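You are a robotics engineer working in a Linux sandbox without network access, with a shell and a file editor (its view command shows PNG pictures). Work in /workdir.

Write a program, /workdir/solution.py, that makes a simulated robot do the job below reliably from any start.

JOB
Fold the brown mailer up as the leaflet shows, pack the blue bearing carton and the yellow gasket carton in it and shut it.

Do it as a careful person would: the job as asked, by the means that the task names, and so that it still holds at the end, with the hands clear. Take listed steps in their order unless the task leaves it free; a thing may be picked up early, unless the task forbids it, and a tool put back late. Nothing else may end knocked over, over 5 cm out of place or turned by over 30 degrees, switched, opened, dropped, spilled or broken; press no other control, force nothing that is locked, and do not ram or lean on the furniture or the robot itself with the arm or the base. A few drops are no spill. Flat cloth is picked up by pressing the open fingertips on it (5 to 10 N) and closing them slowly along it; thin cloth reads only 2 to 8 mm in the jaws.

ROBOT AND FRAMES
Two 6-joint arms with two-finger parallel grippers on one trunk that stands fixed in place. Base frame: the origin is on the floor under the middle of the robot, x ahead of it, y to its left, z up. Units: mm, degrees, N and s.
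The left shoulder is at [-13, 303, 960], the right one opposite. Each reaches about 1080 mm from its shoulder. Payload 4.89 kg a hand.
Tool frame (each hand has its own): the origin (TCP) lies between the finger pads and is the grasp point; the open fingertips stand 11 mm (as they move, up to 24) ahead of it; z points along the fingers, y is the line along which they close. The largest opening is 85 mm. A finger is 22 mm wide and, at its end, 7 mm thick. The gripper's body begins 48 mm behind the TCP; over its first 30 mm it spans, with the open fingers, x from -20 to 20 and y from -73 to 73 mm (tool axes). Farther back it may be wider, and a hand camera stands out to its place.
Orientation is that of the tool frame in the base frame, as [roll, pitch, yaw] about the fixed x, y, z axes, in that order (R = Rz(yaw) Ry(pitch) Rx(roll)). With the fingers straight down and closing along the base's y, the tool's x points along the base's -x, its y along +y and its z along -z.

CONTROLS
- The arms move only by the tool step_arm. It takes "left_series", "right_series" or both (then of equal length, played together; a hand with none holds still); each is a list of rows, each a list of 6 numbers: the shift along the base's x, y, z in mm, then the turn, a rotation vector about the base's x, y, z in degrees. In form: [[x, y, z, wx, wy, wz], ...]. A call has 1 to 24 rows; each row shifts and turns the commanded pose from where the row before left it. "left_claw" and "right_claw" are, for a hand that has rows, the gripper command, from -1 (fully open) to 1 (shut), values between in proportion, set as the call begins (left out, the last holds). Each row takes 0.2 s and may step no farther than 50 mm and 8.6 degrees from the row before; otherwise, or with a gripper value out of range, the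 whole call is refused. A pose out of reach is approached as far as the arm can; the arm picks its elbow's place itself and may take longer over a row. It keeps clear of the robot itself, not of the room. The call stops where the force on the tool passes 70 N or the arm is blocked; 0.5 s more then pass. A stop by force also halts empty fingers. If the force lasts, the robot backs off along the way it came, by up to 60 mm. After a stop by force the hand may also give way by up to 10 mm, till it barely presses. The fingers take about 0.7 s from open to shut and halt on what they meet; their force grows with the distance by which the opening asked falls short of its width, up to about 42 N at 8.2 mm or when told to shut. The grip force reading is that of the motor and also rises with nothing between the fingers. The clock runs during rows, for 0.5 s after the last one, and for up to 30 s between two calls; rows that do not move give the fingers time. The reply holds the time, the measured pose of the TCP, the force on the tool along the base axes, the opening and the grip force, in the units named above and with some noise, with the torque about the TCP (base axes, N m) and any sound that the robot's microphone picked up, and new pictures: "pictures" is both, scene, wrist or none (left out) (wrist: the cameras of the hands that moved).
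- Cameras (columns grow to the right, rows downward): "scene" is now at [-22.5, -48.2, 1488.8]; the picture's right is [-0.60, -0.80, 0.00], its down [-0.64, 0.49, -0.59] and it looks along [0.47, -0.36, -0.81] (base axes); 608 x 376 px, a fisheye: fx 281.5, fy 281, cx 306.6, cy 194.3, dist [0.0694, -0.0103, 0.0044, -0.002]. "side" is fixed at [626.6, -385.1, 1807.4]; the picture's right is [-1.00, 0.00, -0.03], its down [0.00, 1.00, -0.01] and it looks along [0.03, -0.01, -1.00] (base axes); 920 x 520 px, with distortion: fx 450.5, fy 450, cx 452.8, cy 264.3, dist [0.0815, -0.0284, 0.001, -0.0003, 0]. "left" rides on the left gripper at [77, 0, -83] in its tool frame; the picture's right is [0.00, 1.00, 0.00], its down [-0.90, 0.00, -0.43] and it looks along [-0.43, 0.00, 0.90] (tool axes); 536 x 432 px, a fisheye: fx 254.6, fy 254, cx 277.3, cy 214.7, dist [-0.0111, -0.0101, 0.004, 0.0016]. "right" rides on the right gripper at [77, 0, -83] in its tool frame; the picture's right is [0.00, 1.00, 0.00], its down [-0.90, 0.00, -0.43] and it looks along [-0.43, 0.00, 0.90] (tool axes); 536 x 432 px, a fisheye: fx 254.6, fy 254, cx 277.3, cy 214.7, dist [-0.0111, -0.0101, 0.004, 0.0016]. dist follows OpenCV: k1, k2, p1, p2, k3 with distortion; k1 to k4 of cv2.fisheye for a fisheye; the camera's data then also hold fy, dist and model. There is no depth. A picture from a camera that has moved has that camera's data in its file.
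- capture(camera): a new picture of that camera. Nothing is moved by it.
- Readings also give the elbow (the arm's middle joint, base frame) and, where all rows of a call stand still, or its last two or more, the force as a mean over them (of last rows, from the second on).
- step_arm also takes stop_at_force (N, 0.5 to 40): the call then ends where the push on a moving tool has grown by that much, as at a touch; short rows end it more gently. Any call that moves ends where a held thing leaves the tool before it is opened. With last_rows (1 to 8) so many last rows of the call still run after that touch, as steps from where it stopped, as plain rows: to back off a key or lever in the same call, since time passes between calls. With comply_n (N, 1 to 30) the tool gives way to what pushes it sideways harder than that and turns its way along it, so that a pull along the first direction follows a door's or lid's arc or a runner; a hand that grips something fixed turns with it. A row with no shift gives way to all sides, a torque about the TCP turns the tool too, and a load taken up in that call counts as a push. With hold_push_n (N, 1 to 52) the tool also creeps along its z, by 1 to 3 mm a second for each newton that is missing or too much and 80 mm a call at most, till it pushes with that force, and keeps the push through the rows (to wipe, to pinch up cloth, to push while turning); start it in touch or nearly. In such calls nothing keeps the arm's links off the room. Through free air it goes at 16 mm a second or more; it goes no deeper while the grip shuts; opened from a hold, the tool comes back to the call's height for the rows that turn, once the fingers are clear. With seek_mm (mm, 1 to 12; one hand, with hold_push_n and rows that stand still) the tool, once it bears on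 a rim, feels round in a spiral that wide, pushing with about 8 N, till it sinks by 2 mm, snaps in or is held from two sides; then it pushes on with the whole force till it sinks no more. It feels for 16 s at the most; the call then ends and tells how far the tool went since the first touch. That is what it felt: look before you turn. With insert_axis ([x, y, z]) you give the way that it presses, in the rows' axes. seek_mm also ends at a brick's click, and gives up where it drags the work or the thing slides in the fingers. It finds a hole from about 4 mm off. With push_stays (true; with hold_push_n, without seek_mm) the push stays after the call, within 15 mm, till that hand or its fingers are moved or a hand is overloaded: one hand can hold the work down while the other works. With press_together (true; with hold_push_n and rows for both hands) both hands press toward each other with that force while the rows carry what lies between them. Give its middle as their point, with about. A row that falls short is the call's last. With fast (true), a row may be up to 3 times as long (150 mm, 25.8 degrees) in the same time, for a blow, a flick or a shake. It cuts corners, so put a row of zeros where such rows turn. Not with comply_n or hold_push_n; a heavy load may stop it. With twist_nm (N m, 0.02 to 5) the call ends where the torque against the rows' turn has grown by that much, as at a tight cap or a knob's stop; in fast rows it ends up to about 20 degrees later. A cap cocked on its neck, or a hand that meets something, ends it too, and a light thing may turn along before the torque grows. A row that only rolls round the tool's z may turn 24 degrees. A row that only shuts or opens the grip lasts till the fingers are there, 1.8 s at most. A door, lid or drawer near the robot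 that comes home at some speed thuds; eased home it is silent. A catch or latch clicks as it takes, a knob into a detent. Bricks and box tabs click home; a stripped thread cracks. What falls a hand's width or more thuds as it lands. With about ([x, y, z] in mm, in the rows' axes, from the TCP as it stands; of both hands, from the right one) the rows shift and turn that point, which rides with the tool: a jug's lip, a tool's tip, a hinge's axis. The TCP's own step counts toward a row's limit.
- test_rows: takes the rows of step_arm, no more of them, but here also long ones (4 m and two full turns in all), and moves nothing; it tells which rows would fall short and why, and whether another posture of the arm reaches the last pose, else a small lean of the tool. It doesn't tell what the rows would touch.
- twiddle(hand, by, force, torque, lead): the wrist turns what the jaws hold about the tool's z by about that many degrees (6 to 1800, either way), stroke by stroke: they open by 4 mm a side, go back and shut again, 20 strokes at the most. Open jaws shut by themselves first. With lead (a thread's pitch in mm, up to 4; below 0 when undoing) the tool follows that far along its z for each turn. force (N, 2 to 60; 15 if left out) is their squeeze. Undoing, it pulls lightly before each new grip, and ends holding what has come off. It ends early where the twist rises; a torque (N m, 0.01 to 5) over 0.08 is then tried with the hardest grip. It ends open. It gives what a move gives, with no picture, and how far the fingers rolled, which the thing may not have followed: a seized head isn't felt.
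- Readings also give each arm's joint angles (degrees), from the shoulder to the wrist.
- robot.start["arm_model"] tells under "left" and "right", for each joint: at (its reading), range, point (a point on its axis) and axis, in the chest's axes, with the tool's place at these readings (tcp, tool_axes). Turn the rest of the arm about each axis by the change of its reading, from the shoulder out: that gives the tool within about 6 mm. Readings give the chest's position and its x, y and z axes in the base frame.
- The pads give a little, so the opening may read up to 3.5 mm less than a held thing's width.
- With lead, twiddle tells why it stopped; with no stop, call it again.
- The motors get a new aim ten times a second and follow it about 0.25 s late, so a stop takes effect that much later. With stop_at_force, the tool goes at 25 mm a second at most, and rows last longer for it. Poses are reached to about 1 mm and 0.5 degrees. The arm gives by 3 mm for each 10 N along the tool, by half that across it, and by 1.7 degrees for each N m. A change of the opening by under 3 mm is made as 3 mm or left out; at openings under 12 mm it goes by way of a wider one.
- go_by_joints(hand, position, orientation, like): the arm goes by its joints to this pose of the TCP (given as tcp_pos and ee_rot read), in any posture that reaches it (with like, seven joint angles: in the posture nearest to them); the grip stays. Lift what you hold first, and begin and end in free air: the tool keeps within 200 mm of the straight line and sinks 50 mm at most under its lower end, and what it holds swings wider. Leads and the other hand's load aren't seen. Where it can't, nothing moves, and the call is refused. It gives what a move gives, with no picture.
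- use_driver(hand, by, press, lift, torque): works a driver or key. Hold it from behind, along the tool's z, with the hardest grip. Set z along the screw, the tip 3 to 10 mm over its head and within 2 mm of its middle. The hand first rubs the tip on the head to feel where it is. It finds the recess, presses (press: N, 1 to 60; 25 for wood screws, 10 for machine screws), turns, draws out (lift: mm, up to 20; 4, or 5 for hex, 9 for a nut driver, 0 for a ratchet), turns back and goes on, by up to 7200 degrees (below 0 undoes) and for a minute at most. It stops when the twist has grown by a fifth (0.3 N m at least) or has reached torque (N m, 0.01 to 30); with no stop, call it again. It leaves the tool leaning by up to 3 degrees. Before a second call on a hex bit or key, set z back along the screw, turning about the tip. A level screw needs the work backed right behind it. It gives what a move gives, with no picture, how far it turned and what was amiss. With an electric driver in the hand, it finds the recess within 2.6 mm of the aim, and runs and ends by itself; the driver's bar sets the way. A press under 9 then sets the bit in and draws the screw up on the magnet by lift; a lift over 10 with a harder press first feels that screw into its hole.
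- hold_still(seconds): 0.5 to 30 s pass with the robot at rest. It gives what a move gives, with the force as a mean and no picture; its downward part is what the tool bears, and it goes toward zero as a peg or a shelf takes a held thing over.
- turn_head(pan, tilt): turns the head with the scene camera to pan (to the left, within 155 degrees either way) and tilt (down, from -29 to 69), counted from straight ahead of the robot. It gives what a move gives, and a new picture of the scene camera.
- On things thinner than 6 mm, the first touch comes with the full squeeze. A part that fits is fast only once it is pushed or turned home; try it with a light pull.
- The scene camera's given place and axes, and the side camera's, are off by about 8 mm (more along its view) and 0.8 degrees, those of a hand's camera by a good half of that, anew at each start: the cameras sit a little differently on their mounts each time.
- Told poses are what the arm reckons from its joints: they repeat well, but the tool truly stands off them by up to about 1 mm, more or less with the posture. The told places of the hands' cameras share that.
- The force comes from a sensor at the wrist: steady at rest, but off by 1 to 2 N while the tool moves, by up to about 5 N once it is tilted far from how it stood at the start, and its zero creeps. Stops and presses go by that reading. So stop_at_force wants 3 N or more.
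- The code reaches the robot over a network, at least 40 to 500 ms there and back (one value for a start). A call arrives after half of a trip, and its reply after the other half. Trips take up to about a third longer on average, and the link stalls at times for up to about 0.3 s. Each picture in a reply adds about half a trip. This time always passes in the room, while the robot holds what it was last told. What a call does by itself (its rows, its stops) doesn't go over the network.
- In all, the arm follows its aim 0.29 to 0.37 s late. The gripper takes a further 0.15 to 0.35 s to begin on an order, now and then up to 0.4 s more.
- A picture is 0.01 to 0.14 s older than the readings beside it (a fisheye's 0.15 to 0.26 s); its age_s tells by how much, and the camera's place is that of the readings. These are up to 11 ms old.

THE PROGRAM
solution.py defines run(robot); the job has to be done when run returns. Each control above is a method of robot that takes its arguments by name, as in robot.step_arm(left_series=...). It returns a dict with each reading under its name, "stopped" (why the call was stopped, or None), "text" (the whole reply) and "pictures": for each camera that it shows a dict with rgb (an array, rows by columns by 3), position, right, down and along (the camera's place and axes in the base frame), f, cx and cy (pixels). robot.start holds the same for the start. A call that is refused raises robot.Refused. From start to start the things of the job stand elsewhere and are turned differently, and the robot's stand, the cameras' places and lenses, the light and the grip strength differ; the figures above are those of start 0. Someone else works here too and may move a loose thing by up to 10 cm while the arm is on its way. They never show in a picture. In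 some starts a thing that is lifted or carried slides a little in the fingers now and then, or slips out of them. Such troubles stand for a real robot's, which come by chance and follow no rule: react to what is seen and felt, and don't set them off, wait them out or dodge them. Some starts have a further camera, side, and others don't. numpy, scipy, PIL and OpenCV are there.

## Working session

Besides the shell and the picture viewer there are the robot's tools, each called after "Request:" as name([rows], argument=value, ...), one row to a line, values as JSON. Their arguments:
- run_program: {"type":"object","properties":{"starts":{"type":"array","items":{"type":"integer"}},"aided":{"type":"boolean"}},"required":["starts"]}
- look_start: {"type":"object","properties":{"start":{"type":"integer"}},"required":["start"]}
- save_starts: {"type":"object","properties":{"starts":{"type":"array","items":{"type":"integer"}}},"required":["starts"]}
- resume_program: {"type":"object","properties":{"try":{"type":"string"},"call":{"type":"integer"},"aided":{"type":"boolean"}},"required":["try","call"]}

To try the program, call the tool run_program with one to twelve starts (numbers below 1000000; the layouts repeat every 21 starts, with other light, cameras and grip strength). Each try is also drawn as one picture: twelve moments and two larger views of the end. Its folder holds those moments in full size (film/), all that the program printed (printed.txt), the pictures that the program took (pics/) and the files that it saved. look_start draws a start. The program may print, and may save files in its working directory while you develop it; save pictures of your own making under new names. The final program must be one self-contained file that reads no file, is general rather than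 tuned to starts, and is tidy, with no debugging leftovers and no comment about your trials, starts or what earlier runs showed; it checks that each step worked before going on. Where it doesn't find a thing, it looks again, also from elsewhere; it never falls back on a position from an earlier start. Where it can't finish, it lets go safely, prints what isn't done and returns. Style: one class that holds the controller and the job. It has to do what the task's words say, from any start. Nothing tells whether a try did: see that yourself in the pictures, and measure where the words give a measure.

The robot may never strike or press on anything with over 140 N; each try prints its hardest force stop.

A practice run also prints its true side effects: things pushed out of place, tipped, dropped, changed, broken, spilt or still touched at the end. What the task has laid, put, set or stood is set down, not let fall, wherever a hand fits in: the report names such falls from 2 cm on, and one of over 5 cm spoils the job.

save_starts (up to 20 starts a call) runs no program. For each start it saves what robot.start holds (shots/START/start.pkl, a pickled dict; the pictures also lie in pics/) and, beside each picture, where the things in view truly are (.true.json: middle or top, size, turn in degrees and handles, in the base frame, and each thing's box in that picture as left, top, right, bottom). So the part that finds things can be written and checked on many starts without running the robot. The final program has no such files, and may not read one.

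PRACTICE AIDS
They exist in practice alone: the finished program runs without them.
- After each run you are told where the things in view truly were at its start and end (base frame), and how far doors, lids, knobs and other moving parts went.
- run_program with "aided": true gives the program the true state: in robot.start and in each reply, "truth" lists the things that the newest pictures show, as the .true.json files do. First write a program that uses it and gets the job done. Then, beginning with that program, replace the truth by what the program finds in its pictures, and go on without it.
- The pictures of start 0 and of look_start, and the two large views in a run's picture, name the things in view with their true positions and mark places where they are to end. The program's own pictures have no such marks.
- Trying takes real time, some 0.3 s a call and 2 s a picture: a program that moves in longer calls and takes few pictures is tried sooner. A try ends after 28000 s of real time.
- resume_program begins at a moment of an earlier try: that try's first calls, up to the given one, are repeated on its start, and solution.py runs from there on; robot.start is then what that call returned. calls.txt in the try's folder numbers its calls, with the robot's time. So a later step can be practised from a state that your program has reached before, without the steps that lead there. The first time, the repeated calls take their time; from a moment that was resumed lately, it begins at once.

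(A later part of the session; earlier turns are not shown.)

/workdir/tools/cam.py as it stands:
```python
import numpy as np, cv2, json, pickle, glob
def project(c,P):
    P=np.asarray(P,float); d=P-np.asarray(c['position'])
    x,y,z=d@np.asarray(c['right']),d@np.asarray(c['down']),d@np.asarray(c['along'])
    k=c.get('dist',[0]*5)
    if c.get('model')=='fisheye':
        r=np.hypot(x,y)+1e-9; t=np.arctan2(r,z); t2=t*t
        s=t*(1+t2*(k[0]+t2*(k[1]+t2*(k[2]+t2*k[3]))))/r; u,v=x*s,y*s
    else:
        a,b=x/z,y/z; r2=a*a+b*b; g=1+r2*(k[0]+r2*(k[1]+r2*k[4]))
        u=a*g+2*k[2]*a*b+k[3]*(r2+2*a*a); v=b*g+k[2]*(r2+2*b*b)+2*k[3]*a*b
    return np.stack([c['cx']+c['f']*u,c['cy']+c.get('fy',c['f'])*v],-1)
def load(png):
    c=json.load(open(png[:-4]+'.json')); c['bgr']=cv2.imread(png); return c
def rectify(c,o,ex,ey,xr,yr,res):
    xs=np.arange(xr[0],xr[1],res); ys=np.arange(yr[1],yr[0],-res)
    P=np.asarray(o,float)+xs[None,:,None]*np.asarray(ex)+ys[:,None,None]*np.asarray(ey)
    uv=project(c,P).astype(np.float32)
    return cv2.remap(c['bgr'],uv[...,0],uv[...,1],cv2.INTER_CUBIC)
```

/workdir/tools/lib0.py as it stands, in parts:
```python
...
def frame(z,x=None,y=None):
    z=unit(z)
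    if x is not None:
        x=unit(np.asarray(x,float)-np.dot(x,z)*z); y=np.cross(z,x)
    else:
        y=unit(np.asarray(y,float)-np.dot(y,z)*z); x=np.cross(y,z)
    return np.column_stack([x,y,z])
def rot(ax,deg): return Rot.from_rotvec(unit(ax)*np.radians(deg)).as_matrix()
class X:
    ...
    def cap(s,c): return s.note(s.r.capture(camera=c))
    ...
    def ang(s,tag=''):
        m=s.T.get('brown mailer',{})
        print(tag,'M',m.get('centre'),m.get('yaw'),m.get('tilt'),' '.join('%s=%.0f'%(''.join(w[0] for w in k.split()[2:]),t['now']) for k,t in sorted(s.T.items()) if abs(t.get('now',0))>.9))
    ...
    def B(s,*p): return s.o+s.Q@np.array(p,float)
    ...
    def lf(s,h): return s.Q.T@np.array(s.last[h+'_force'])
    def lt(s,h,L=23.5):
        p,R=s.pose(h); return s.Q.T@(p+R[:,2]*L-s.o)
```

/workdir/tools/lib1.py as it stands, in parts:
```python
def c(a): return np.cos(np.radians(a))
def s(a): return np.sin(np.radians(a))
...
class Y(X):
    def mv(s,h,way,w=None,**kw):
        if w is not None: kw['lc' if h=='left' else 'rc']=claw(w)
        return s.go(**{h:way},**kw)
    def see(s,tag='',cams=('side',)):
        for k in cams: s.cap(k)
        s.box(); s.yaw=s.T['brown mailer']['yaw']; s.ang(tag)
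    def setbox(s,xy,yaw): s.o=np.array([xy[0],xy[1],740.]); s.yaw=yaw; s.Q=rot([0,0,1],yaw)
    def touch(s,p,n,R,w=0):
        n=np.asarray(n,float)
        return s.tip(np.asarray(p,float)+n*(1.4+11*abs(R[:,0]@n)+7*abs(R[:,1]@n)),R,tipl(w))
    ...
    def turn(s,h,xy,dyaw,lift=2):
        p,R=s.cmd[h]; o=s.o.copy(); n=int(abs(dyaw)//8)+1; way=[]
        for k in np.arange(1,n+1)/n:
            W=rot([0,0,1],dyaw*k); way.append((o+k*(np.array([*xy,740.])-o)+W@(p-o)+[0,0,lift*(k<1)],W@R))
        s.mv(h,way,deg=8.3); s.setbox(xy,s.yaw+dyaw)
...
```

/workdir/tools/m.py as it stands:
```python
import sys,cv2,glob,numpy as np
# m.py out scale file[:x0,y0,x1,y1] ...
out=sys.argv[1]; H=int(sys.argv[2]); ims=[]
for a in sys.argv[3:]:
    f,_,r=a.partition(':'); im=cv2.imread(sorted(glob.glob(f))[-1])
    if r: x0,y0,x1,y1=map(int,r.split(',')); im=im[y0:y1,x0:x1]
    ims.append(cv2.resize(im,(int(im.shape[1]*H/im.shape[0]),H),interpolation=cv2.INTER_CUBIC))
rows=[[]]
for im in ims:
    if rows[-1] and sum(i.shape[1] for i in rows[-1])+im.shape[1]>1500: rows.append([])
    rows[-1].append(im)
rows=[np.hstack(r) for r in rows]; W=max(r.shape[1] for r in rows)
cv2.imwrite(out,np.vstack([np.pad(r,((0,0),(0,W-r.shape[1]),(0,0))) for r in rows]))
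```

Request:
resume_program(try="runs/015_start4", call=47, aided=true)

```text
start 4: the program ran to its end; ended at 153 s after 53 calls; force stops 0; side effects: spares box is still touched; spares box front is still touched; picture: runs/018_start4/film.png
truly, at the start (base frame, mm): brown mailer middle [789.0, -264.0, 741.0], turned -86.0 degrees; blue bearing carton middle [809.0, 65.0, 749.0], turned 123.0 degrees; brown mailer inside top [793.0, -263.0, 743.0], turned -86.0 degrees; yellow gasket carton middle [760.0, -614.0, 750.0], turned 70.0 degrees; brown mailer left inner wall middle [777.0, -70.0, 741.0], turned to 0.0 degrees (shut 90.0, open 0.0); brown mailer left front ear middle [695.0, -154.0, 741.0], turned to -0.0 degrees (shut 90.0, open 0.0); brown mailer left wall top middle [779.0, -104.0, 741.0], turned to 0.0 degrees (shut 90.0, open 0.0); brown mailer left outer wall middle [781.0, -139.0, 741.0], turned to -0.0 degrees (shut 90.0, open 0.0); brown mailer right front ear middle [710.0, -384.0, 741.0], turned to -0.0 degrees (shut 90.0, open 0.0); brown mailer front wall middle [701.0, -269.0, 741.0], turned to 0.0 degrees (shut 90.0, open 0.0); brown mailer left back ear middle [868.0, -143.0, 741.0], turned to 0.0 degrees (shut 90.0, open 0.0); brown mailer right inner wall middle [801.0, -457.0, 741.0], turned to 0.0 degrees (shut 90.0, open 0.0); brown mailer right wall top middle [799.0, -423.0, 741.0], turned to 0.0 degrees (shut 90.0, open 0.0); brown mailer right outer wall middle [797.0, -388.0, 741.0], turned to -0.0 degrees (shut 90.0, open 0.0)
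truly, at the end (base frame, mm): brown mailer middle [733.0, -62.0, 741.0], turned -90.0 degrees; blue bearing carton middle [800.0, 235.0, 749.0], turned 90.0 degrees; brown mailer inside top [737.0, -62.0, 743.0], turned -90.0 degrees; yellow gasket carton middle [760.0, -614.0, 750.0], turned 70.0 degrees; brown mailer front wall middle [652.0, -62.0, 761.0], turned to 39.5 degrees (shut 90.0, open 0.0); brown mailer back wall middle [821.0, -63.0, 741.0], turned to -0.0 degrees (shut 90.0, open 0.0); brown mailer right front ear middle [653.0, -177.0, 761.0], turned to 0.1 degrees (shut 90.0, open 0.0); brown mailer left outer wall middle [733.0, 63.0, 742.0], turned to 0.8 degrees (shut 90.0, open 0.0); brown mailer left back ear middle [820.0, 52.0, 742.0], turned to 0.1 degrees (shut 90.0, open 0.0); brown mailer left front ear middle [653.0, 53.0, 761.0], turned to -0.0 degrees (shut 90.0, open 0.0); brown mailer left wall top middle [733.0, 97.0, 742.0], turned to -0.0 degrees (shut 90.0, open 0.0); brown mailer right outer wall middle [732.0, -187.0, 742.0], turned to 0.0 degrees (shut 90.0, open 0.0); brown mailer lid middle [907.0, -63.0, 742.0], turned to 0.0 degrees (shut 90.0, open 0.0); brown mailer right back ear middle [819.0, -178.0, 742.0], turned to 0.1 degrees (shut 90.0, open 0.0); brown mailer left inner wall middle [733.0, 132.0, 743.0], turned to 0.0 degrees (shut 90.0, open 0.0); brown mailer left lid wing middle [908.0, 42.0, 742.0], turned to 0.0 degrees (shut 90.0, open 0.0)
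truly, parts that move: brown mailer left inner wall turns from 90 (shut) to 0 (open) degrees: 0 at the start, 0 to 0 on the way, 0 at the end; brown mailer left front ear turns from 90 (shut) to 0 (open) degrees: -0 at the start, -0 to -0 on the way, -0 at the end; brown mailer left wall top turns from 90 (shut) to 0 (open) degrees: 0 at the start, 0 to 0 on the way, -0 at the end; brown mailer left outer wall turns from 90 (shut) to 0 (open) degrees: -0 at the start, -0 to 1.5 on the way, 0.8 at the end; brown mailer right front ear turns from 90 (shut) to 0 (open) degrees: -0 at the start, -0 to 0.1 on the way, 0.1 at the end; brown mailer front wall turns from 90 (shut) to 0 (open) degrees: 0 at the start, 0 to 68.7 on the way, 39.5 at the end; brown mailer left back ear turns from 90 (shut) to 0 (open) degrees: 0 at the start, 0 to 0.1 on the way, 0.1 at the end; brown mailer right inner wall turns from 90 (shut) to 0 (open) degrees: 0 at the start, 0 to 0 on the way, 0 at the end
s M [732.0, -62.0, 742.0] -91.0 0 
press [-20.1  20.1   4.1] [-0.1 -0.7  1.9]
2 true 3.6 F [ 0.1  0.2 -1.1] M -0.056
5 true 4.2 F [-0.4  0.7 -1.8] M -0.091
8 true 5.0 F [-0.   0.9 -2.6] M -0.130
12 true 6.2 F [-0.6  0.1 -2.1] M -0.108
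20 true 8.7 F [ 0.1  0.7 -3.1] M -0.148
30 true 12.3 F [-0.6 -0.8 -3.4] M -0.189
45 true 21.0 F [ 2.  -3.  -4.2] M -0.299
35 true 18.6 F [ 0.5  0.5 -3.6] M -0.154
25 true 15.9 F [ 0.8 -1.2 -1.8] M -0.116
10 true 11.1 F [-0.3 -0.3 -0.2] M -0.013
30 true 16.1 F [ 0.3  0.4 -3. ] M -0.136
45 true 24.5 F [ 0.9 -4.  -4.2] M -0.341
60 true 43.8 F [ 1.6 -2.9 -2.8] M -0.238
80 true 68.7 F [ 1.1 -2.7 -3.3] M -0.207
60 true 54.6 F [ 0.7 -0.7  0.1] M -0.032
40 true 39.5 F [0.1 0.2 0.4] M 0.025
```

```bash
cd /workdir
cat >> tools/lib1.py <<'E'
    def lean(s,sx,al,be):
        return frame((-sx*np.tan(np.radians(al)),-np.tan(np.radians(be)),-1),x=(0,-1,0))
    def earp(s,sx,sy,e,r=38,z=13,off=0):
        al=np.interp(e,[90,170],[50,15]); be=-sy*np.interp(e,[0,60,100,140,165],[-20,0,0,12,25])
        R=s.lean(sx,al,be); d=np.array([sx*c(e),-sy*sn(e),0]); n=np.array([sx*sn(e),sy*c(e),0])
        return s.touch(np.array([sx*89.8,sy*56.5,z])+r*d+off*n,n,R)
    def ear(s,h,sx,sy,e0,top=171,log=False):
        p,R=s.earp(sx,sy,e0,off=12,r=42); out=s.Q@np.array([sx*1.,0,0])
        s.mv(h,[(p+out*70+[0,0,130],R),(p+out*45+[0,0,15],R),(p,R)],w=0)
        es=list(np.arange(e0,top,12))+[top]
        if log:
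            for k in range(0,len(es),4):
                s.mv(h,[s.earp(sx,sy,e) for e in es[k:k+4]],mm=12,wait=1); s.cap(h); s.ang('e%d'%es[k:k+4][-1]); print('  F',s.lf(h))
        else: s.mv(h,[s.earp(sx,sy,e) for e in es],mm=12,wait=1)
        s.mv(h,[s.earp(sx,sy,e) for e in(160,145,130,115,100,88,75)],mm=12)
        s.mv(h,(s.cmd[h][0]+out*40+[0,0,60],None))
sn=s
E
cat > tmp/e.py <<'E'
def run(robot):
    x=Y(robot); edge=635; x.see('s')
    x.turn('right',(edge+95,-60),56); x.see('turned')
    x.mv('left',(x.B(-200,-60,220),x.Q@x.lean(-1,40,0)),w=0)
    x.ear('left',-1,-1,0,log=True); x.see('end',('left','side','scene'))
E
cat tools/lib0.py tools/lib1.py tmp/e.py > solution.py
```

```text
(no output)
```

Request:
resume_program(try="runs/016_start4", call=52, aided=true)

```text
start 4: the program ran to its end; ended at 114 s after 18 calls; force stops 0; side effects: spares box front is still touched; picture: runs/019_start4/film.png
truly, at the start (base frame, mm): brown mailer middle [789.0, -264.0, 741.0], turned -86.0 degrees; blue bearing carton middle [809.0, 65.0, 749.0], turned 123.0 degrees; brown mailer inside top [793.0, -263.0, 743.0], turned -86.0 degrees; yellow gasket carton middle [760.0, -614.0, 750.0], turned 70.0 degrees; brown mailer left inner wall middle [777.0, -70.0, 741.0], turned to 0.0 degrees (shut 90.0, open 0.0); brown mailer left front ear middle [695.0, -154.0, 741.0], turned to -0.0 degrees (shut 90.0, open 0.0); brown mailer left wall top middle [779.0, -104.0, 741.0], turned to 0.0 degrees (shut 90.0, open 0.0); brown mailer left outer wall middle [781.0, -139.0, 741.0], turned to -0.0 degrees (shut 90.0, open 0.0); brown mailer right front ear middle [710.0, -384.0, 741.0], turned to -0.0 degrees (shut 90.0, open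 0.0); brown mailer front wall middle [701.0, -269.0, 741.0], turned to 0.0 degrees (shut 90.0, open 0.0); brown mailer left back ear middle [868.0, -143.0, 741.0], turned to 0.0 degrees (shut 90.0, open 0.0); brown mailer right inner wall middle [801.0, -457.0, 741.0], turned to 0.0 degrees (shut 90.0, open 0.0); brown mailer right wall top middle [799.0, -423.0, 741.0], turned to 0.0 degrees (shut 90.0, open 0.0); brown mailer right outer wall middle [797.0, -388.0, 741.0], turned to -0.0 degrees (shut 90.0, open 0.0)
truly, at the end (base frame, mm): brown mailer middle [729.0, -62.0, 742.0], turned -35.0 degrees; blue bearing carton middle [800.0, 235.0, 749.0], turned 90.0 degrees; brown mailer inside top [731.0, -59.0, 743.0], turned -35.0 degrees; yellow gasket carton middle [760.0, -614.0, 750.0], turned 70.0 degrees; brown mailer right front ear middle [790.0, -175.0, 772.0], turned to 0.1 degrees (shut 90.0, open 0.0); brown mailer front wall middle [696.0, -109.0, 773.0], turned to 88.1 degrees (shut 90.0, open 0.0); brown mailer left wall top middle [598.0, 30.0, 742.0], turned to -0.0 degrees (shut 90.0, open 0.0); brown mailer left front ear middle [637.0, -37.0, 772.0], turned to 91.2 degrees (shut 90.0, open 0.0); brown mailer left inner wall middle [570.0, 50.0, 742.0], turned to 0.0 degrees (shut 90.0, open 0.0); brown mailer left outer wall middle [627.0, 10.0, 742.0], turned to -0.0 degrees (shut 90.0, open 0.0); brown mailer right outer wall middle [831.0, -134.0, 742.0], turned to 0.0 degrees (shut 90.0, open 0.0); brown mailer right wall top middle [860.0, -154.0, 742.0], turned to 0.3 degrees (shut 90.0, open 0.0); brown mailer left back ear middle [685.0, 75.0, 742.0], turned to 0.0 degrees (shut 90.0, open 0.0); brown mailer right inner wall middle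 [888.0, -174.0, 742.0], turned to 0.0 degrees (shut 90.0, open 0.0); brown mailer right back ear middle [873.0, -58.0, 742.0], turned to 0.7 degrees (shut 90.0, open 0.0); brown mailer back wall middle [780.0, 10.0, 742.0], turned to -0.0 degrees (shut 90.0, open 0.0)
truly, parts that move: brown mailer left inner wall turns from 90 (shut) to 0 (open) degrees: 0 at the start, 0 to 0 on the way, 0 at the end; brown mailer left front ear turns from 90 (shut) to 0 (open) degrees: -0 at the start, -0 to 170.2 on the way, 91.2 at the end; brown mailer left wall top turns from 90 (shut) to 0 (open) degrees: 0 at the start, 0 to 0 on the way, -0 at the end; brown mailer left outer wall turns from 90 (shut) to 0 (open) degrees: -0 at the start, -0 to -0 on the way, -0 at the end; brown mailer right front ear turns from 90 (shut) to 0 (open) degrees: -0 at the start, -0 to 0.1 on the way, 0.1 at the end; brown mailer front wall turns from 90 (shut) to 0 (open) degrees: 0 at the start, 0 to 88.1 on the way, 88.1 at the end; brown mailer left back ear turns from 90 (shut) to 0 (open) degrees: 0 at the start, 0 to 0 on the way, 0 at the end; brown mailer right inner wall turns from 90 (shut) to 0 (open) degrees: 0 at the start, 0 to 0 on the way, 0 at the end
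s M [737.0, -62.0, 742.0] -91.0 0 fw=85
turned M [730.0, -62.0, 741.0] -35.0 0 fw=88
e36 M [731.0, -61.0, 742.0] -36.0 0 fw=88 lfe=33
  F [-0.7 -2.8 -2.9]
e84 M [731.0, -62.0, 741.0] -36.0 0 fw=88 lfe=83
  F [-1.5 -1.7 -2.2]
e132 M [730.0, -62.0, 742.0] -35.0 0 fw=88 lfe=131
  F [-1.6  0.1 -1.8]
e171 M [729.0, -62.0, 742.0] -35.0 0 fw=88 lfe=170
  F [ 0.1  1.2 -1.4]
end M [729.0, -62.0, 742.0] -35.0 0 fw=88 lfe=91
```

```bash
cd /workdir && cat > tmp/e.py <<'E'
def run(robot):
    x=Y(robot); edge=635; x.see('s'); now=(x.o[:2].copy(),x.yaw)
    def sw(a,e,xx=0,r=45):
        return x.touch((xx,56.5+r*c(a),1.4+r*s(a)),(0,s(a),-c(a)),frame((0,-c(e),-s(e)),x=(0,.5,-1)))
    x.turn('right',(edge+95,-60),-100); now=(x.o[:2].copy(),x.yaw)
    x.setbox((edge+75,-60),55)
    p,R=sw(0,18); back=-R[:,2]*[1,1,0]
    x.mv('left',[(p+[0,0,150]+back*10,R),(p+[0,0,-120]+back*10,R)],w=0)
    x.setbox(*now); x.turn('right',(edge+75,-60),-170); x.see('turned',('scene',))
    for seq in ([(0,18)],[(10,18),(20,18),(30,18)],[(40,22),(50,28),(60,35)],[(70,40),(80,45),(90,50)],[(100,50),(110,50),(120,50)],[(130,50),(140,50),(150,50)],[(160,50),(170,50),(180,50)],[(185,50)]):
        x.mv('left',[sw(*k) for k in seq],mm=12,wait=1); x.cap('scene'); x.ang(str(seq[-1])); print('   F',x.lf('left'),x.lf('right'),'tip',x.lt('left'))
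    x.cap('side'); x.cap('left')
    x.mv('left',[sw(a,50) for a in range(170,69,-10)],mm=12); x.mv('left',(x.cmd['left'][0]+back*100+[0,0,-20],None)); x.see('end',('scene','left'))
E
cat tools/lib0.py tools/lib1.py tmp/e.py > solution.py
```

```text
(no output)
```

Request:
resume_program(try="runs/019_start4", call=70, aided=true)

```text
start 4: the program ran to its end; ended at 155 s after 27 calls; force stops 0; side effects: spares box front is still touched; picture: runs/020_start4/film.png
truly, at the start (base frame, mm): brown mailer middle [789.0, -264.0, 741.0], turned -86.0 degrees; blue bearing carton middle [809.0, 65.0, 749.0], turned 123.0 degrees; brown mailer inside top [793.0, -263.0, 743.0], turned -86.0 degrees; yellow gasket carton middle [760.0, -614.0, 750.0], turned 70.0 degrees; brown mailer left inner wall middle [777.0, -70.0, 741.0], turned to 0.0 degrees (shut 90.0, open 0.0); brown mailer left front ear middle [695.0, -154.0, 741.0], turned to -0.0 degrees (shut 90.0, open 0.0); brown mailer left wall top middle [779.0, -104.0, 741.0], turned to 0.0 degrees (shut 90.0, open 0.0); brown mailer left outer wall middle [781.0, -139.0, 741.0], turned to -0.0 degrees (shut 90.0, open 0.0); brown mailer right front ear middle [710.0, -384.0, 741.0], turned to -0.0 degrees (shut 90.0, open 0.0); brown mailer front wall middle [701.0, -269.0, 741.0], turned to 0.0 degrees (shut 90.0, open 0.0); brown mailer left back ear middle [868.0, -143.0, 741.0], turned to 0.0 degrees (shut 90.0, open 0.0); brown mailer right inner wall middle [801.0, -457.0, 741.0], turned to 0.0 degrees (shut 90.0, open 0.0); brown mailer right wall top middle [799.0, -423.0, 741.0], turned to 0.0 degrees (shut 90.0, open 0.0); brown mailer right outer wall middle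 [797.0, -388.0, 741.0], turned to -0.0 degrees (shut 90.0, open 0.0)
truly, at the end (base frame, mm): brown mailer middle [712.0, -62.0, 742.0], turned 55.0 degrees; blue bearing carton middle [800.0, 235.0, 749.0], turned 90.0 degrees; brown mailer inside top [709.0, -60.0, 743.0], turned 55.0 degrees; yellow gasket carton middle [760.0, -614.0, 750.0], turned 70.0 degrees; brown mailer right front ear middle [825.0, -1.0, 772.0], turned to 0.1 degrees (shut 90.0, open 0.0); brown mailer front wall middle [758.0, -95.0, 773.0], turned to 89.3 degrees (shut 90.0, open 0.0); brown mailer lid middle [624.0, -1.0, 843.0], turned to -30.2 degrees (shut 90.0, open 0.0); brown mailer right outer wall middle [784.0, 40.0, 741.0], turned to 0.0 degrees (shut 90.0, open 0.0); brown mailer tuck flap middle [578.0, 32.0, 904.0], turned to -1.2 degrees (shut 90.0, open 0.0); brown mailer back wall middle [660.0, -26.0, 772.0], turned to 77.5 degrees (shut 90.0, open 0.0); brown mailer right wall top middle [804.0, 68.0, 742.0], turned to 0.3 degrees (shut 90.0, open 0.0); brown mailer right back ear middle [723.0, 70.0, 770.0], turned to -9.1 degrees (shut 90.0, open 0.0); brown mailer left lid wing middle [563.0, -87.0, 844.0], turned to 0.0 degrees (shut 90.0, open 0.0); brown mailer right lid wing middle [684.0, 86.0, 844.0], turned to 0.4 degrees (shut 90.0, open 0.0); brown mailer left front ear middle [686.0, -154.0, 772.0], turned to 91.0 degrees (shut 90.0, open 0.0); brown mailer right inner wall middle [824.0, 96.0, 742.0], turned to 0.0 degrees (shut 90.0, open 0.0)
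truly, parts that move: brown mailer left inner wall turns from 90 (shut) to 0 (open) degrees: 0 at the start, 0 to 0 on the way, 0 at the end; brown mailer left front ear turns from 90 (shut) to 0 (open) degrees: -0 at the start, -0 to 170.2 on the way, 91 at the end; brown mailer left wall top turns from 90 (shut) to 0 (open) degrees: 0 at the start, 0 to 0 on the way, -0 at the end; brown mailer left outer wall turns from 90 (shut) to 0 (open) degrees: -0 at the start, -0 to -0 on the way, -0 at the end; brown mailer right front ear turns from 90 (shut) to 0 (open) degrees: -0 at the start, -0 to 0.1 on the way, 0.1 at the end; brown mailer front wall turns from 90 (shut) to 0 (open) degrees: 0 at the start, 0 to 92.5 on the way, 89.3 at the end; brown mailer left back ear turns from 90 (shut) to 0 (open) degrees: 0 at the start, -23.6 to 0 on the way, -9.1 at the end; brown mailer right inner wall turns from 90 (shut) to 0 (open) degrees: 0 at the start, 0 to 0 on the way, 0 at the end
s M [729.0, -62.0, 742.0] -35.0 0 fw=88 lfe=91
turned M [710.0, -61.0, 742.0] 55.0 0 fw=87 lfe=91
(0, 18) M [708.0, -60.0, 750.0] 55.0 8 bw=12 fw=92 lfe=91 l=6
   F [-1.9  0.8 -5. ] [ 0.3 -0.   3.2] tip [  0.2 101.4 -10.7]
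(30, 18) M [705.0, -59.0, 755.0] 55.0 12 bw=13 fw=92 lfe=91 l=7
   F [-1.9  1.6 -5.6] [ 0.5 -0.2  2.5] tip [  0.  101.5  13.1]
(60, 35) M [705.0, -59.0, 755.0] 55.0 12 bw=35 fw=92 lfe=91 l=10
   F [-1.3  2.  -4. ] [ 0.8 -0.6  2.1] tip [ 0.5 89.  34.4]
(90, 50) M [708.0, -62.0, 754.0] 56.0 11 bw=76 fw=92 lfe=91
   F [-2.1  7.6 -5.4] [ 2.2 -6.9  2.5] tip [-0.2 67.8 44.8]
(120, 50) M [715.0, -67.0, 743.0] 56.0 1 bw=111 fw=92 lfe=91 l=-6 tf=-1
   F [-0.9  7.7 -1.2] [ 0.5 -5.3  3.2] tip [-0.1 40.2 42.7]
(150, 50) M [718.0, -68.0, 741.0] 56.0 0 bw=134 fw=92 lfe=91 l=-42 tf=-1
   F [-2.9  9.4  4.4] [ 2.1 -9.8  1.2] tip [ 0.4 20.9 30.9]
(180, 50) M [718.0, -69.0, 741.0] 56.0 0 bw=142 fw=92 lbe=-10 lfe=91 l=-54 rbe=-10 tf=-1
   F [-2.2 20.6 28.2] [  2.7 -11.9  -0.4] tip [ 0.3 16.1 26.4]
(185, 50) M [718.0, -69.0, 741.0] 56.0 0 bw=146 fw=92 lbe=-19 lfe=91 l=-59 rbe=-19 tf=-1
   F [-3.  19.6 31.9] [  3.1 -12.4   0.2] tip [ 0.2 14.9 25.1]
end M [712.0, -62.0, 742.0] 55.0 0 bw=78 fw=89 lbe=-9 lfe=91 l=-30 rbe=-9 tf=-1
```

```bash
cd /workdir && ls runs/020_start4/pics | grep png | tr '\n' ' '; python3 - <<'E'
import glob,subprocess
f=sorted(glob.glob('/workdir/runs/020_start4/pics/*scene.png')); l=sorted(glob.glob('/workdir/runs/020_start4/pics/*left.png'))
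a=[x+':130,90,310,260' for x in (f[2],f[4],f[6],f[8])]+[l[0],l[1]]
subprocess.run(['python3','tools/m.py','tmp/v.png','350']+a)
E
```

```text
092_scene.png 093_side.png 098_scene.png 100_scene.png 102_scene.png 104_scene.png 106_scene.png 108_scene.png 110_scene.png 112_scene.png 114_scene.png 115_side.png 116_left.png 119_scene.png 120_left.png 
```

View /workdir/tmp/v.png

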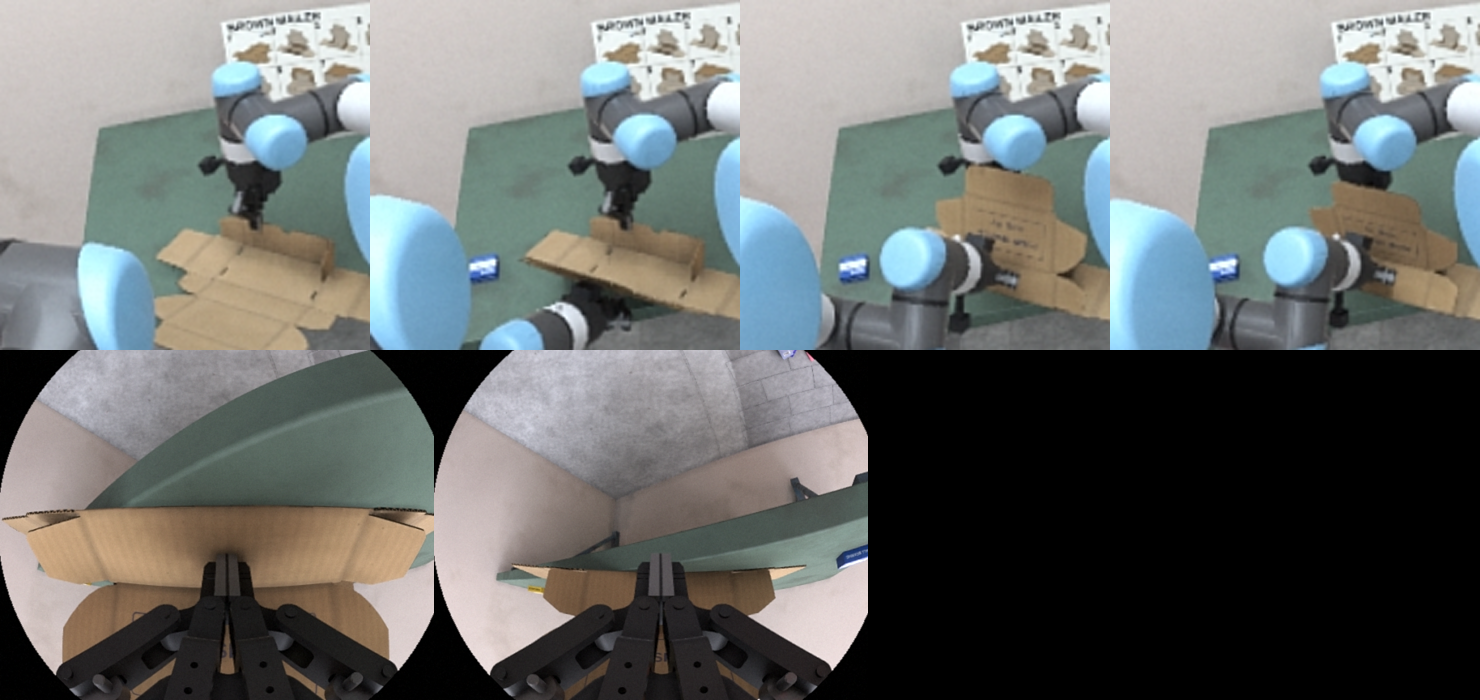

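```bash
cd /workdir && sed -n '71,98p' runs/020_start4/calls.txt | tr '\n' ';'; cat > tmp/e.py <<'E'
def run(robot):
    x=Y(robot); edge=635; x.see('s',('scene',))
    def sw(a,e,xx=0,r=50):
        return x.touch((xx,56.5+r*c(a),1.4+r*s(a)),(0,s(a),-c(a)),frame((0,-c(e),-s(e)),x=(0,.5,-1)))
    print('holder tip',x.lt('right'))
    p,R=x.cmd['right']; H=x.B(0,-56.5,1.4); W=rot(x.Q[:,0],32)
    x.mv('right',[(H+rot(x.Q[:,0],k)@(p-H),rot(x.Q[:,0],k)@R) for k in(8,16,24,32)]); x.see('lean',('scene',))
    for seq in ([(130,50),(140,50),(150,50)],[(160,55)],[(170,60)],[(180,60)],[(190,60)]):
        x.mv('left',[sw(*k) for k in seq],mm=12,wait=1); x.see(str(seq[-1]),('scene',)); print('   F',x.lf('left'),x.lf('right'),'tip',x.lt('left'))
    x.cap('side'); x.cap('left')
    x.mv('left',[sw(a,50) for a in range(170,69,-10)],mm=12); x.mv('left',(x.cmd['left'][0]+x.Q[:,1]*100+[0,0,-20],None)); x.see('end',('scene','left'))
E
cat tools/lib0.py tools/lib1.py tmp/e.py > solution.py
```

```text
71 114.3 s capture;72 118.0 s step_arm;73 122.6 s step_arm;74 128.0 s step_arm;75 128.3 s capture;76 131.8 s step_arm;77 132.2 s capture;78 134.1 s step_arm;79 134.5 s capture;80 136.4 s step_arm;81 136.8 s capture;82 138.7 s step_arm;83 139.0 s capture;84 141.0 s step_arm;85 141.3 s capture;86 143.2 s step_arm;87 143.6 s capture;88 145.5 s step_arm;89 145.8 s capture;90 147.3 s step_arm;91 147.7 s capture;92 148.2 s capture;93 148.7 s capture;94 152.1 s step_arm;95 153.7 s step_arm;96 154.0 s capture;97 154.5 s capture;
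```

Request:
resume_program(try="runs/020_start4", call=85, aided=true)

```text
start 4: the program ran to its end; ended at 162 s after 19 calls; force stops 0; side effects: spares box front is still touched; picture: runs/021_start4/film.png
truly, at the start (base frame, mm): brown mailer middle [789.0, -264.0, 741.0], turned -86.0 degrees; blue bearing carton middle [809.0, 65.0, 749.0], turned 123.0 degrees; brown mailer inside top [793.0, -263.0, 743.0], turned -86.0 degrees; yellow gasket carton middle [760.0, -614.0, 750.0], turned 70.0 degrees; brown mailer left inner wall middle [777.0, -70.0, 741.0], turned to 0.0 degrees (shut 90.0, open 0.0); brown mailer left front ear middle [695.0, -154.0, 741.0], turned to -0.0 degrees (shut 90.0, open 0.0); brown mailer left wall top middle [779.0, -104.0, 741.0], turned to 0.0 degrees (shut 90.0, open 0.0); brown mailer left outer wall middle [781.0, -139.0, 741.0], turned to -0.0 degrees (shut 90.0, open 0.0); brown mailer right front ear middle [710.0, -384.0, 741.0], turned to -0.0 degrees (shut 90.0, open 0.0); brown mailer front wall middle [701.0, -269.0, 741.0], turned to 0.0 degrees (shut 90.0, open 0.0); brown mailer left back ear middle [868.0, -143.0, 741.0], turned to 0.0 degrees (shut 90.0, open 0.0); brown mailer right inner wall middle [801.0, -457.0, 741.0], turned to 0.0 degrees (shut 90.0, open 0.0); brown mailer right wall top middle [799.0, -423.0, 741.0], turned to 0.0 degrees (shut 90.0, open 0.0); brown mailer right outer wall middle [797.0, -388.0, 741.0], turned to -0.0 degrees (shut 90.0, open 0.0)
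truly, at the end (base frame, mm): brown mailer middle [712.0, -66.0, 746.0], turned 57.0 degrees; blue bearing carton middle [800.0, 235.0, 749.0], turned 90.0 degrees; brown mailer inside top [708.0, -64.0, 747.0], turned 57.0 degrees; yellow gasket carton middle [760.0, -614.0, 750.0], turned 70.0 degrees; brown mailer right front ear middle [836.0, -9.0, 766.0], turned to 0.3 degrees (shut 90.0, open 0.0); brown mailer front wall middle [774.0, -106.0, 772.0], turned to 57.0 degrees (shut 90.0, open 0.0); brown mailer back wall middle [665.0, -34.0, 777.0], turned to 90.1 degrees (shut 90.0, open 0.0); brown mailer lid middle [649.0, -20.0, 859.0], turned to -22.8 degrees (shut 90.0, open 0.0); brown mailer left back ear middle [592.0, -118.0, 780.0], turned to -36.8 degrees (shut 90.0, open 0.0); brown mailer right outer wall middle [780.0, 38.0, 741.0], turned to 2.4 degrees (shut 90.0, open 0.0); brown mailer left lid wing middle [591.0, -107.0, 864.0], turned to -1.2 degrees (shut 90.0, open 0.0); brown mailer right wall top middle [799.0, 67.0, 742.0], turned to 0.2 degrees (shut 90.0, open 0.0); brown mailer left front ear middle [707.0, -168.0, 788.0], turned to 90.4 degrees (shut 90.0, open 0.0); brown mailer tuck flap middle [624.0, 1.0, 935.0], turned to -1.4 degrees (shut 90.0, open 0.0); brown mailer right back ear middle [713.0, 66.0, 771.0], turned to -36.7 degrees (shut 90.0, open 0.0); brown mailer right inner wall middle [818.0, 96.0, 742.0], turned to 0.0 degrees (shut 90.0, open 0.0)
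truly, parts that move: brown mailer left inner wall turns from 90 (shut) to 0 (open) degrees: 0 at the start, 0 to 0 on the way, 0 at the end; brown mailer left front ear turns from 90 (shut) to 0 (open) degrees: -0 at the start, -0 to 91.2 on the way, 90.4 at the end; brown mailer left wall top turns from 90 (shut) to 0 (open) degrees: 0 at the start, 0 to 0 on the way, -0 at the end; brown mailer left outer wall turns from 90 (shut) to 0 (open) degrees: -0 at the start, -0 to 0.1 on the way, -0 at the end; brown mailer right front ear turns from 90 (shut) to 0 (open) degrees: -0 at the start, -0 to 0.3 on the way, 0.3 at the end; brown mailer front wall turns from 90 (shut) to 0 (open) degrees: 0 at the start, 0 to 92.5 on the way, 57 at the end; brown mailer left back ear turns from 90 (shut) to 0 (open) degrees: 0 at the start, -73.3 to 0 on the way, -36.8 at the end; brown mailer right inner wall turns from 90 (shut) to 0 (open) degrees: 0 at the start, 0 to 0 on the way, 0 at the end
s M [715.0, -67.0, 743.0] 56.0 1 bw=111 fw=92 lfe=91 l=-6 tf=-1
holder tip [ 61.3 -55.2  49.6]
lean M [713.0, -64.0, 743.0] 55.0 2 bw=116 fw=61 lfe=91 tf=-1
(150, 50) M [717.0, -69.0, 741.0] 56.0 0 bw=139 fw=63 lbe=-5 lfe=91 l=-13 rbe=-5 tf=-2
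   F [-3.2 13.8  4. ] [ 3.8 -9.2  5.5] tip [ 1.8 23.7 31.9]
(160, 55) M [721.0, -74.0, 741.0] 58.0 0 bw=144 fw=66 lbe=-16 lfe=91 l=-23 rbe=-16 tf=-2
   F [-0.8 19.6 12. ] [  2.  -10.9   7.4] tip [ 2.1 20.3 29.3]
(170, 60) M [725.0, -79.0, 741.0] 59.0 0 bw=149 fw=71 lbe=-28 lfe=91 l=-31 rbe=-28 tf=-2
   F [-1.  22.5 20.1] [  4.2 -12.9  10.3] tip [ 2.4 17.7 26. ]
(180, 60) M [729.0, -83.0, 741.0] 61.0 0 bw=152 fw=74 lbe=-39 lfe=91 l=-37 rbe=-39 tf=-2
   F [ 0.9 27.4 30.7] [  3.9 -13.9  11.2] tip [ 1.6 16.9 24.2]
(190, 60) M [732.0, -87.0, 741.0] 62.0 0 bw=159 fw=78 lbe=-62 lfe=91 llw=-4 l=-49 rbe=-62 tf=-1
   F [ 1.9 29.7 37.2] [  2.7 -13.   13.3] tip [ 2.4 15.6 21. ]
end M [712.0, -66.0, 746.0] 57.0 2 bw=90 fw=57 lbe=-37 lfe=90 llw=-1 l=-23 rbe=-37 row=2 tf=-1
```

```bash
cd /workdir
cat > tmp/tb.py <<'E'
import sys; sys.path.insert(0,'tools')
from cam import *
for s in range(21):
    T={t['name']:t for t in json.load(open(glob.glob(f'shots/{s}/pics/*scene.true.json')[0]))['things']}
    ms=[]
    for f in glob.glob(f'shots/{s}/pics/*.png'):
        if 'side' in f or 'scene' in f:
            c=load(f); 
            if f.count('true'): continue
            im=rectify(c,(0,0,740),(1,0,0),(0,1,0),(400,1500),(-1100,600),4).astype(float)
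            b,g,r=im[...,0],im[...,1],im[...,2]; m=((g>1.08*r)&(g>1.03*b)&(g<190)).astype(np.uint8); ms.append(cv2.morphologyEx(m,cv2.MORPH_OPEN,np.ones((5,5))))
    m=np.max(ms,0); ys,xs=np.nonzero(m[:,:]); x=400+4*xs; y=600-4*ys
    e=np.percentile(x,.3); k=x<e+250
    g=lambda n:T[n]['centre'][:2] if n in T else None
    print(s,'edge %.0f left %.0f right %.0f'%(e,np.percentile(y[k],99.7),np.percentile(y[k],.3)),'M',g('brown mailer'),T.get('brown mailer',{}).get('yaw'),'B',g('blue bearing carton'),'Y',g('yellow gasket carton'))
E
python3 tmp/tb.py
```

```text
0 edge 428 left 600 right -970 M [771.0, -325.0] -114.0 B [706.0, -68.0] Y [729.0, -735.0]
1 edge 588 left 240 right -912 M [882.0, -307.0] 58.0 B [838.0, 38.0] Y [952.0, -576.0]
2 edge 496 left 600 right -948 M [855.0, -349.0] 137.0 B [907.0, 42.0] Y [774.0, -665.0]
3 edge 488 left 600 right -924 M [843.0, -370.0] 37.0 B [688.0, -74.0] Y [966.0, -582.0]
4 edge 500 left 596 right -876 M [789.0, -264.0] -86.0 B [809.0, 65.0] Y [760.0, -614.0]
5 edge 608 left 292 right -888 M [816.0, -298.0] 32.0 B [686.0, 21.0] Y [863.0, -637.0]
6 edge 552 left 592 right -900 M [832.0, -298.0] -165.0 B [830.0, 0.0] Y [682.0, -467.0]
7 edge 492 left 596 right -980 M [762.0, -360.0] -48.0 B [753.0, -29.0] Y [775.0, -723.0]
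8 edge 588 left 315 right -852 M [751.0, -303.0] -106.0 B [672.0, 2.0] Y [783.0, -611.0]
9 edge 580 left 300 right -892 M [716.0, -250.0] -119.0 B [879.0, 42.0] Y [730.0, -572.0]
10 edge 456 left 596 right -928 M [819.0, -237.0] 103.0 B [683.0, -85.0] Y [807.0, -676.0]
11 edge 576 left 592 right -884 M [706.0, -251.0] -102.0 B [880.0, 47.0] Y [812.0, -524.0]
12 edge 564 left 600 right -904 M [810.0, -276.0] -106.0 B [739.0, 45.0] Y [867.0, -584.0]
13 edge 568 left 304 right -880 M [813.0, -320.0] -3.0 B [961.0, 36.0] Y [698.0, -520.0]
14 edge 592 left 596 right -912 M [850.0, -243.0] 47.0 B [813.0, 21.0] Y [999.0, -427.0]
15 edge 480 left 600 right -892 M [830.0, -303.0] -20.0 B [796.0, 122.0] Y [770.0, -663.0]
16 edge 636 left -508 right -812 M [807.0, -353.0] -107.0 B [777.0, 7.0] Y [915.0, -623.0]
17 edge 560 left 596 right -900 M [734.0, -297.0] -107.0 B [872.0, 94.0] Y [705.0, -637.0]
18 edge 429 left 600 right -728 M [867.0, -258.0] 52.0 B [736.0, 40.0] Y [696.0, -512.0]
19 edge 528 left 596 right -872 M [776.0, -352.0] -19.0 B [912.0, 99.0] Y [877.0, -638.0]
20 edge 580 left 472 right -916 M [808.0, -339.0] 115.0 B [800.0, 3.0] Y [797.0, -605.0]
```

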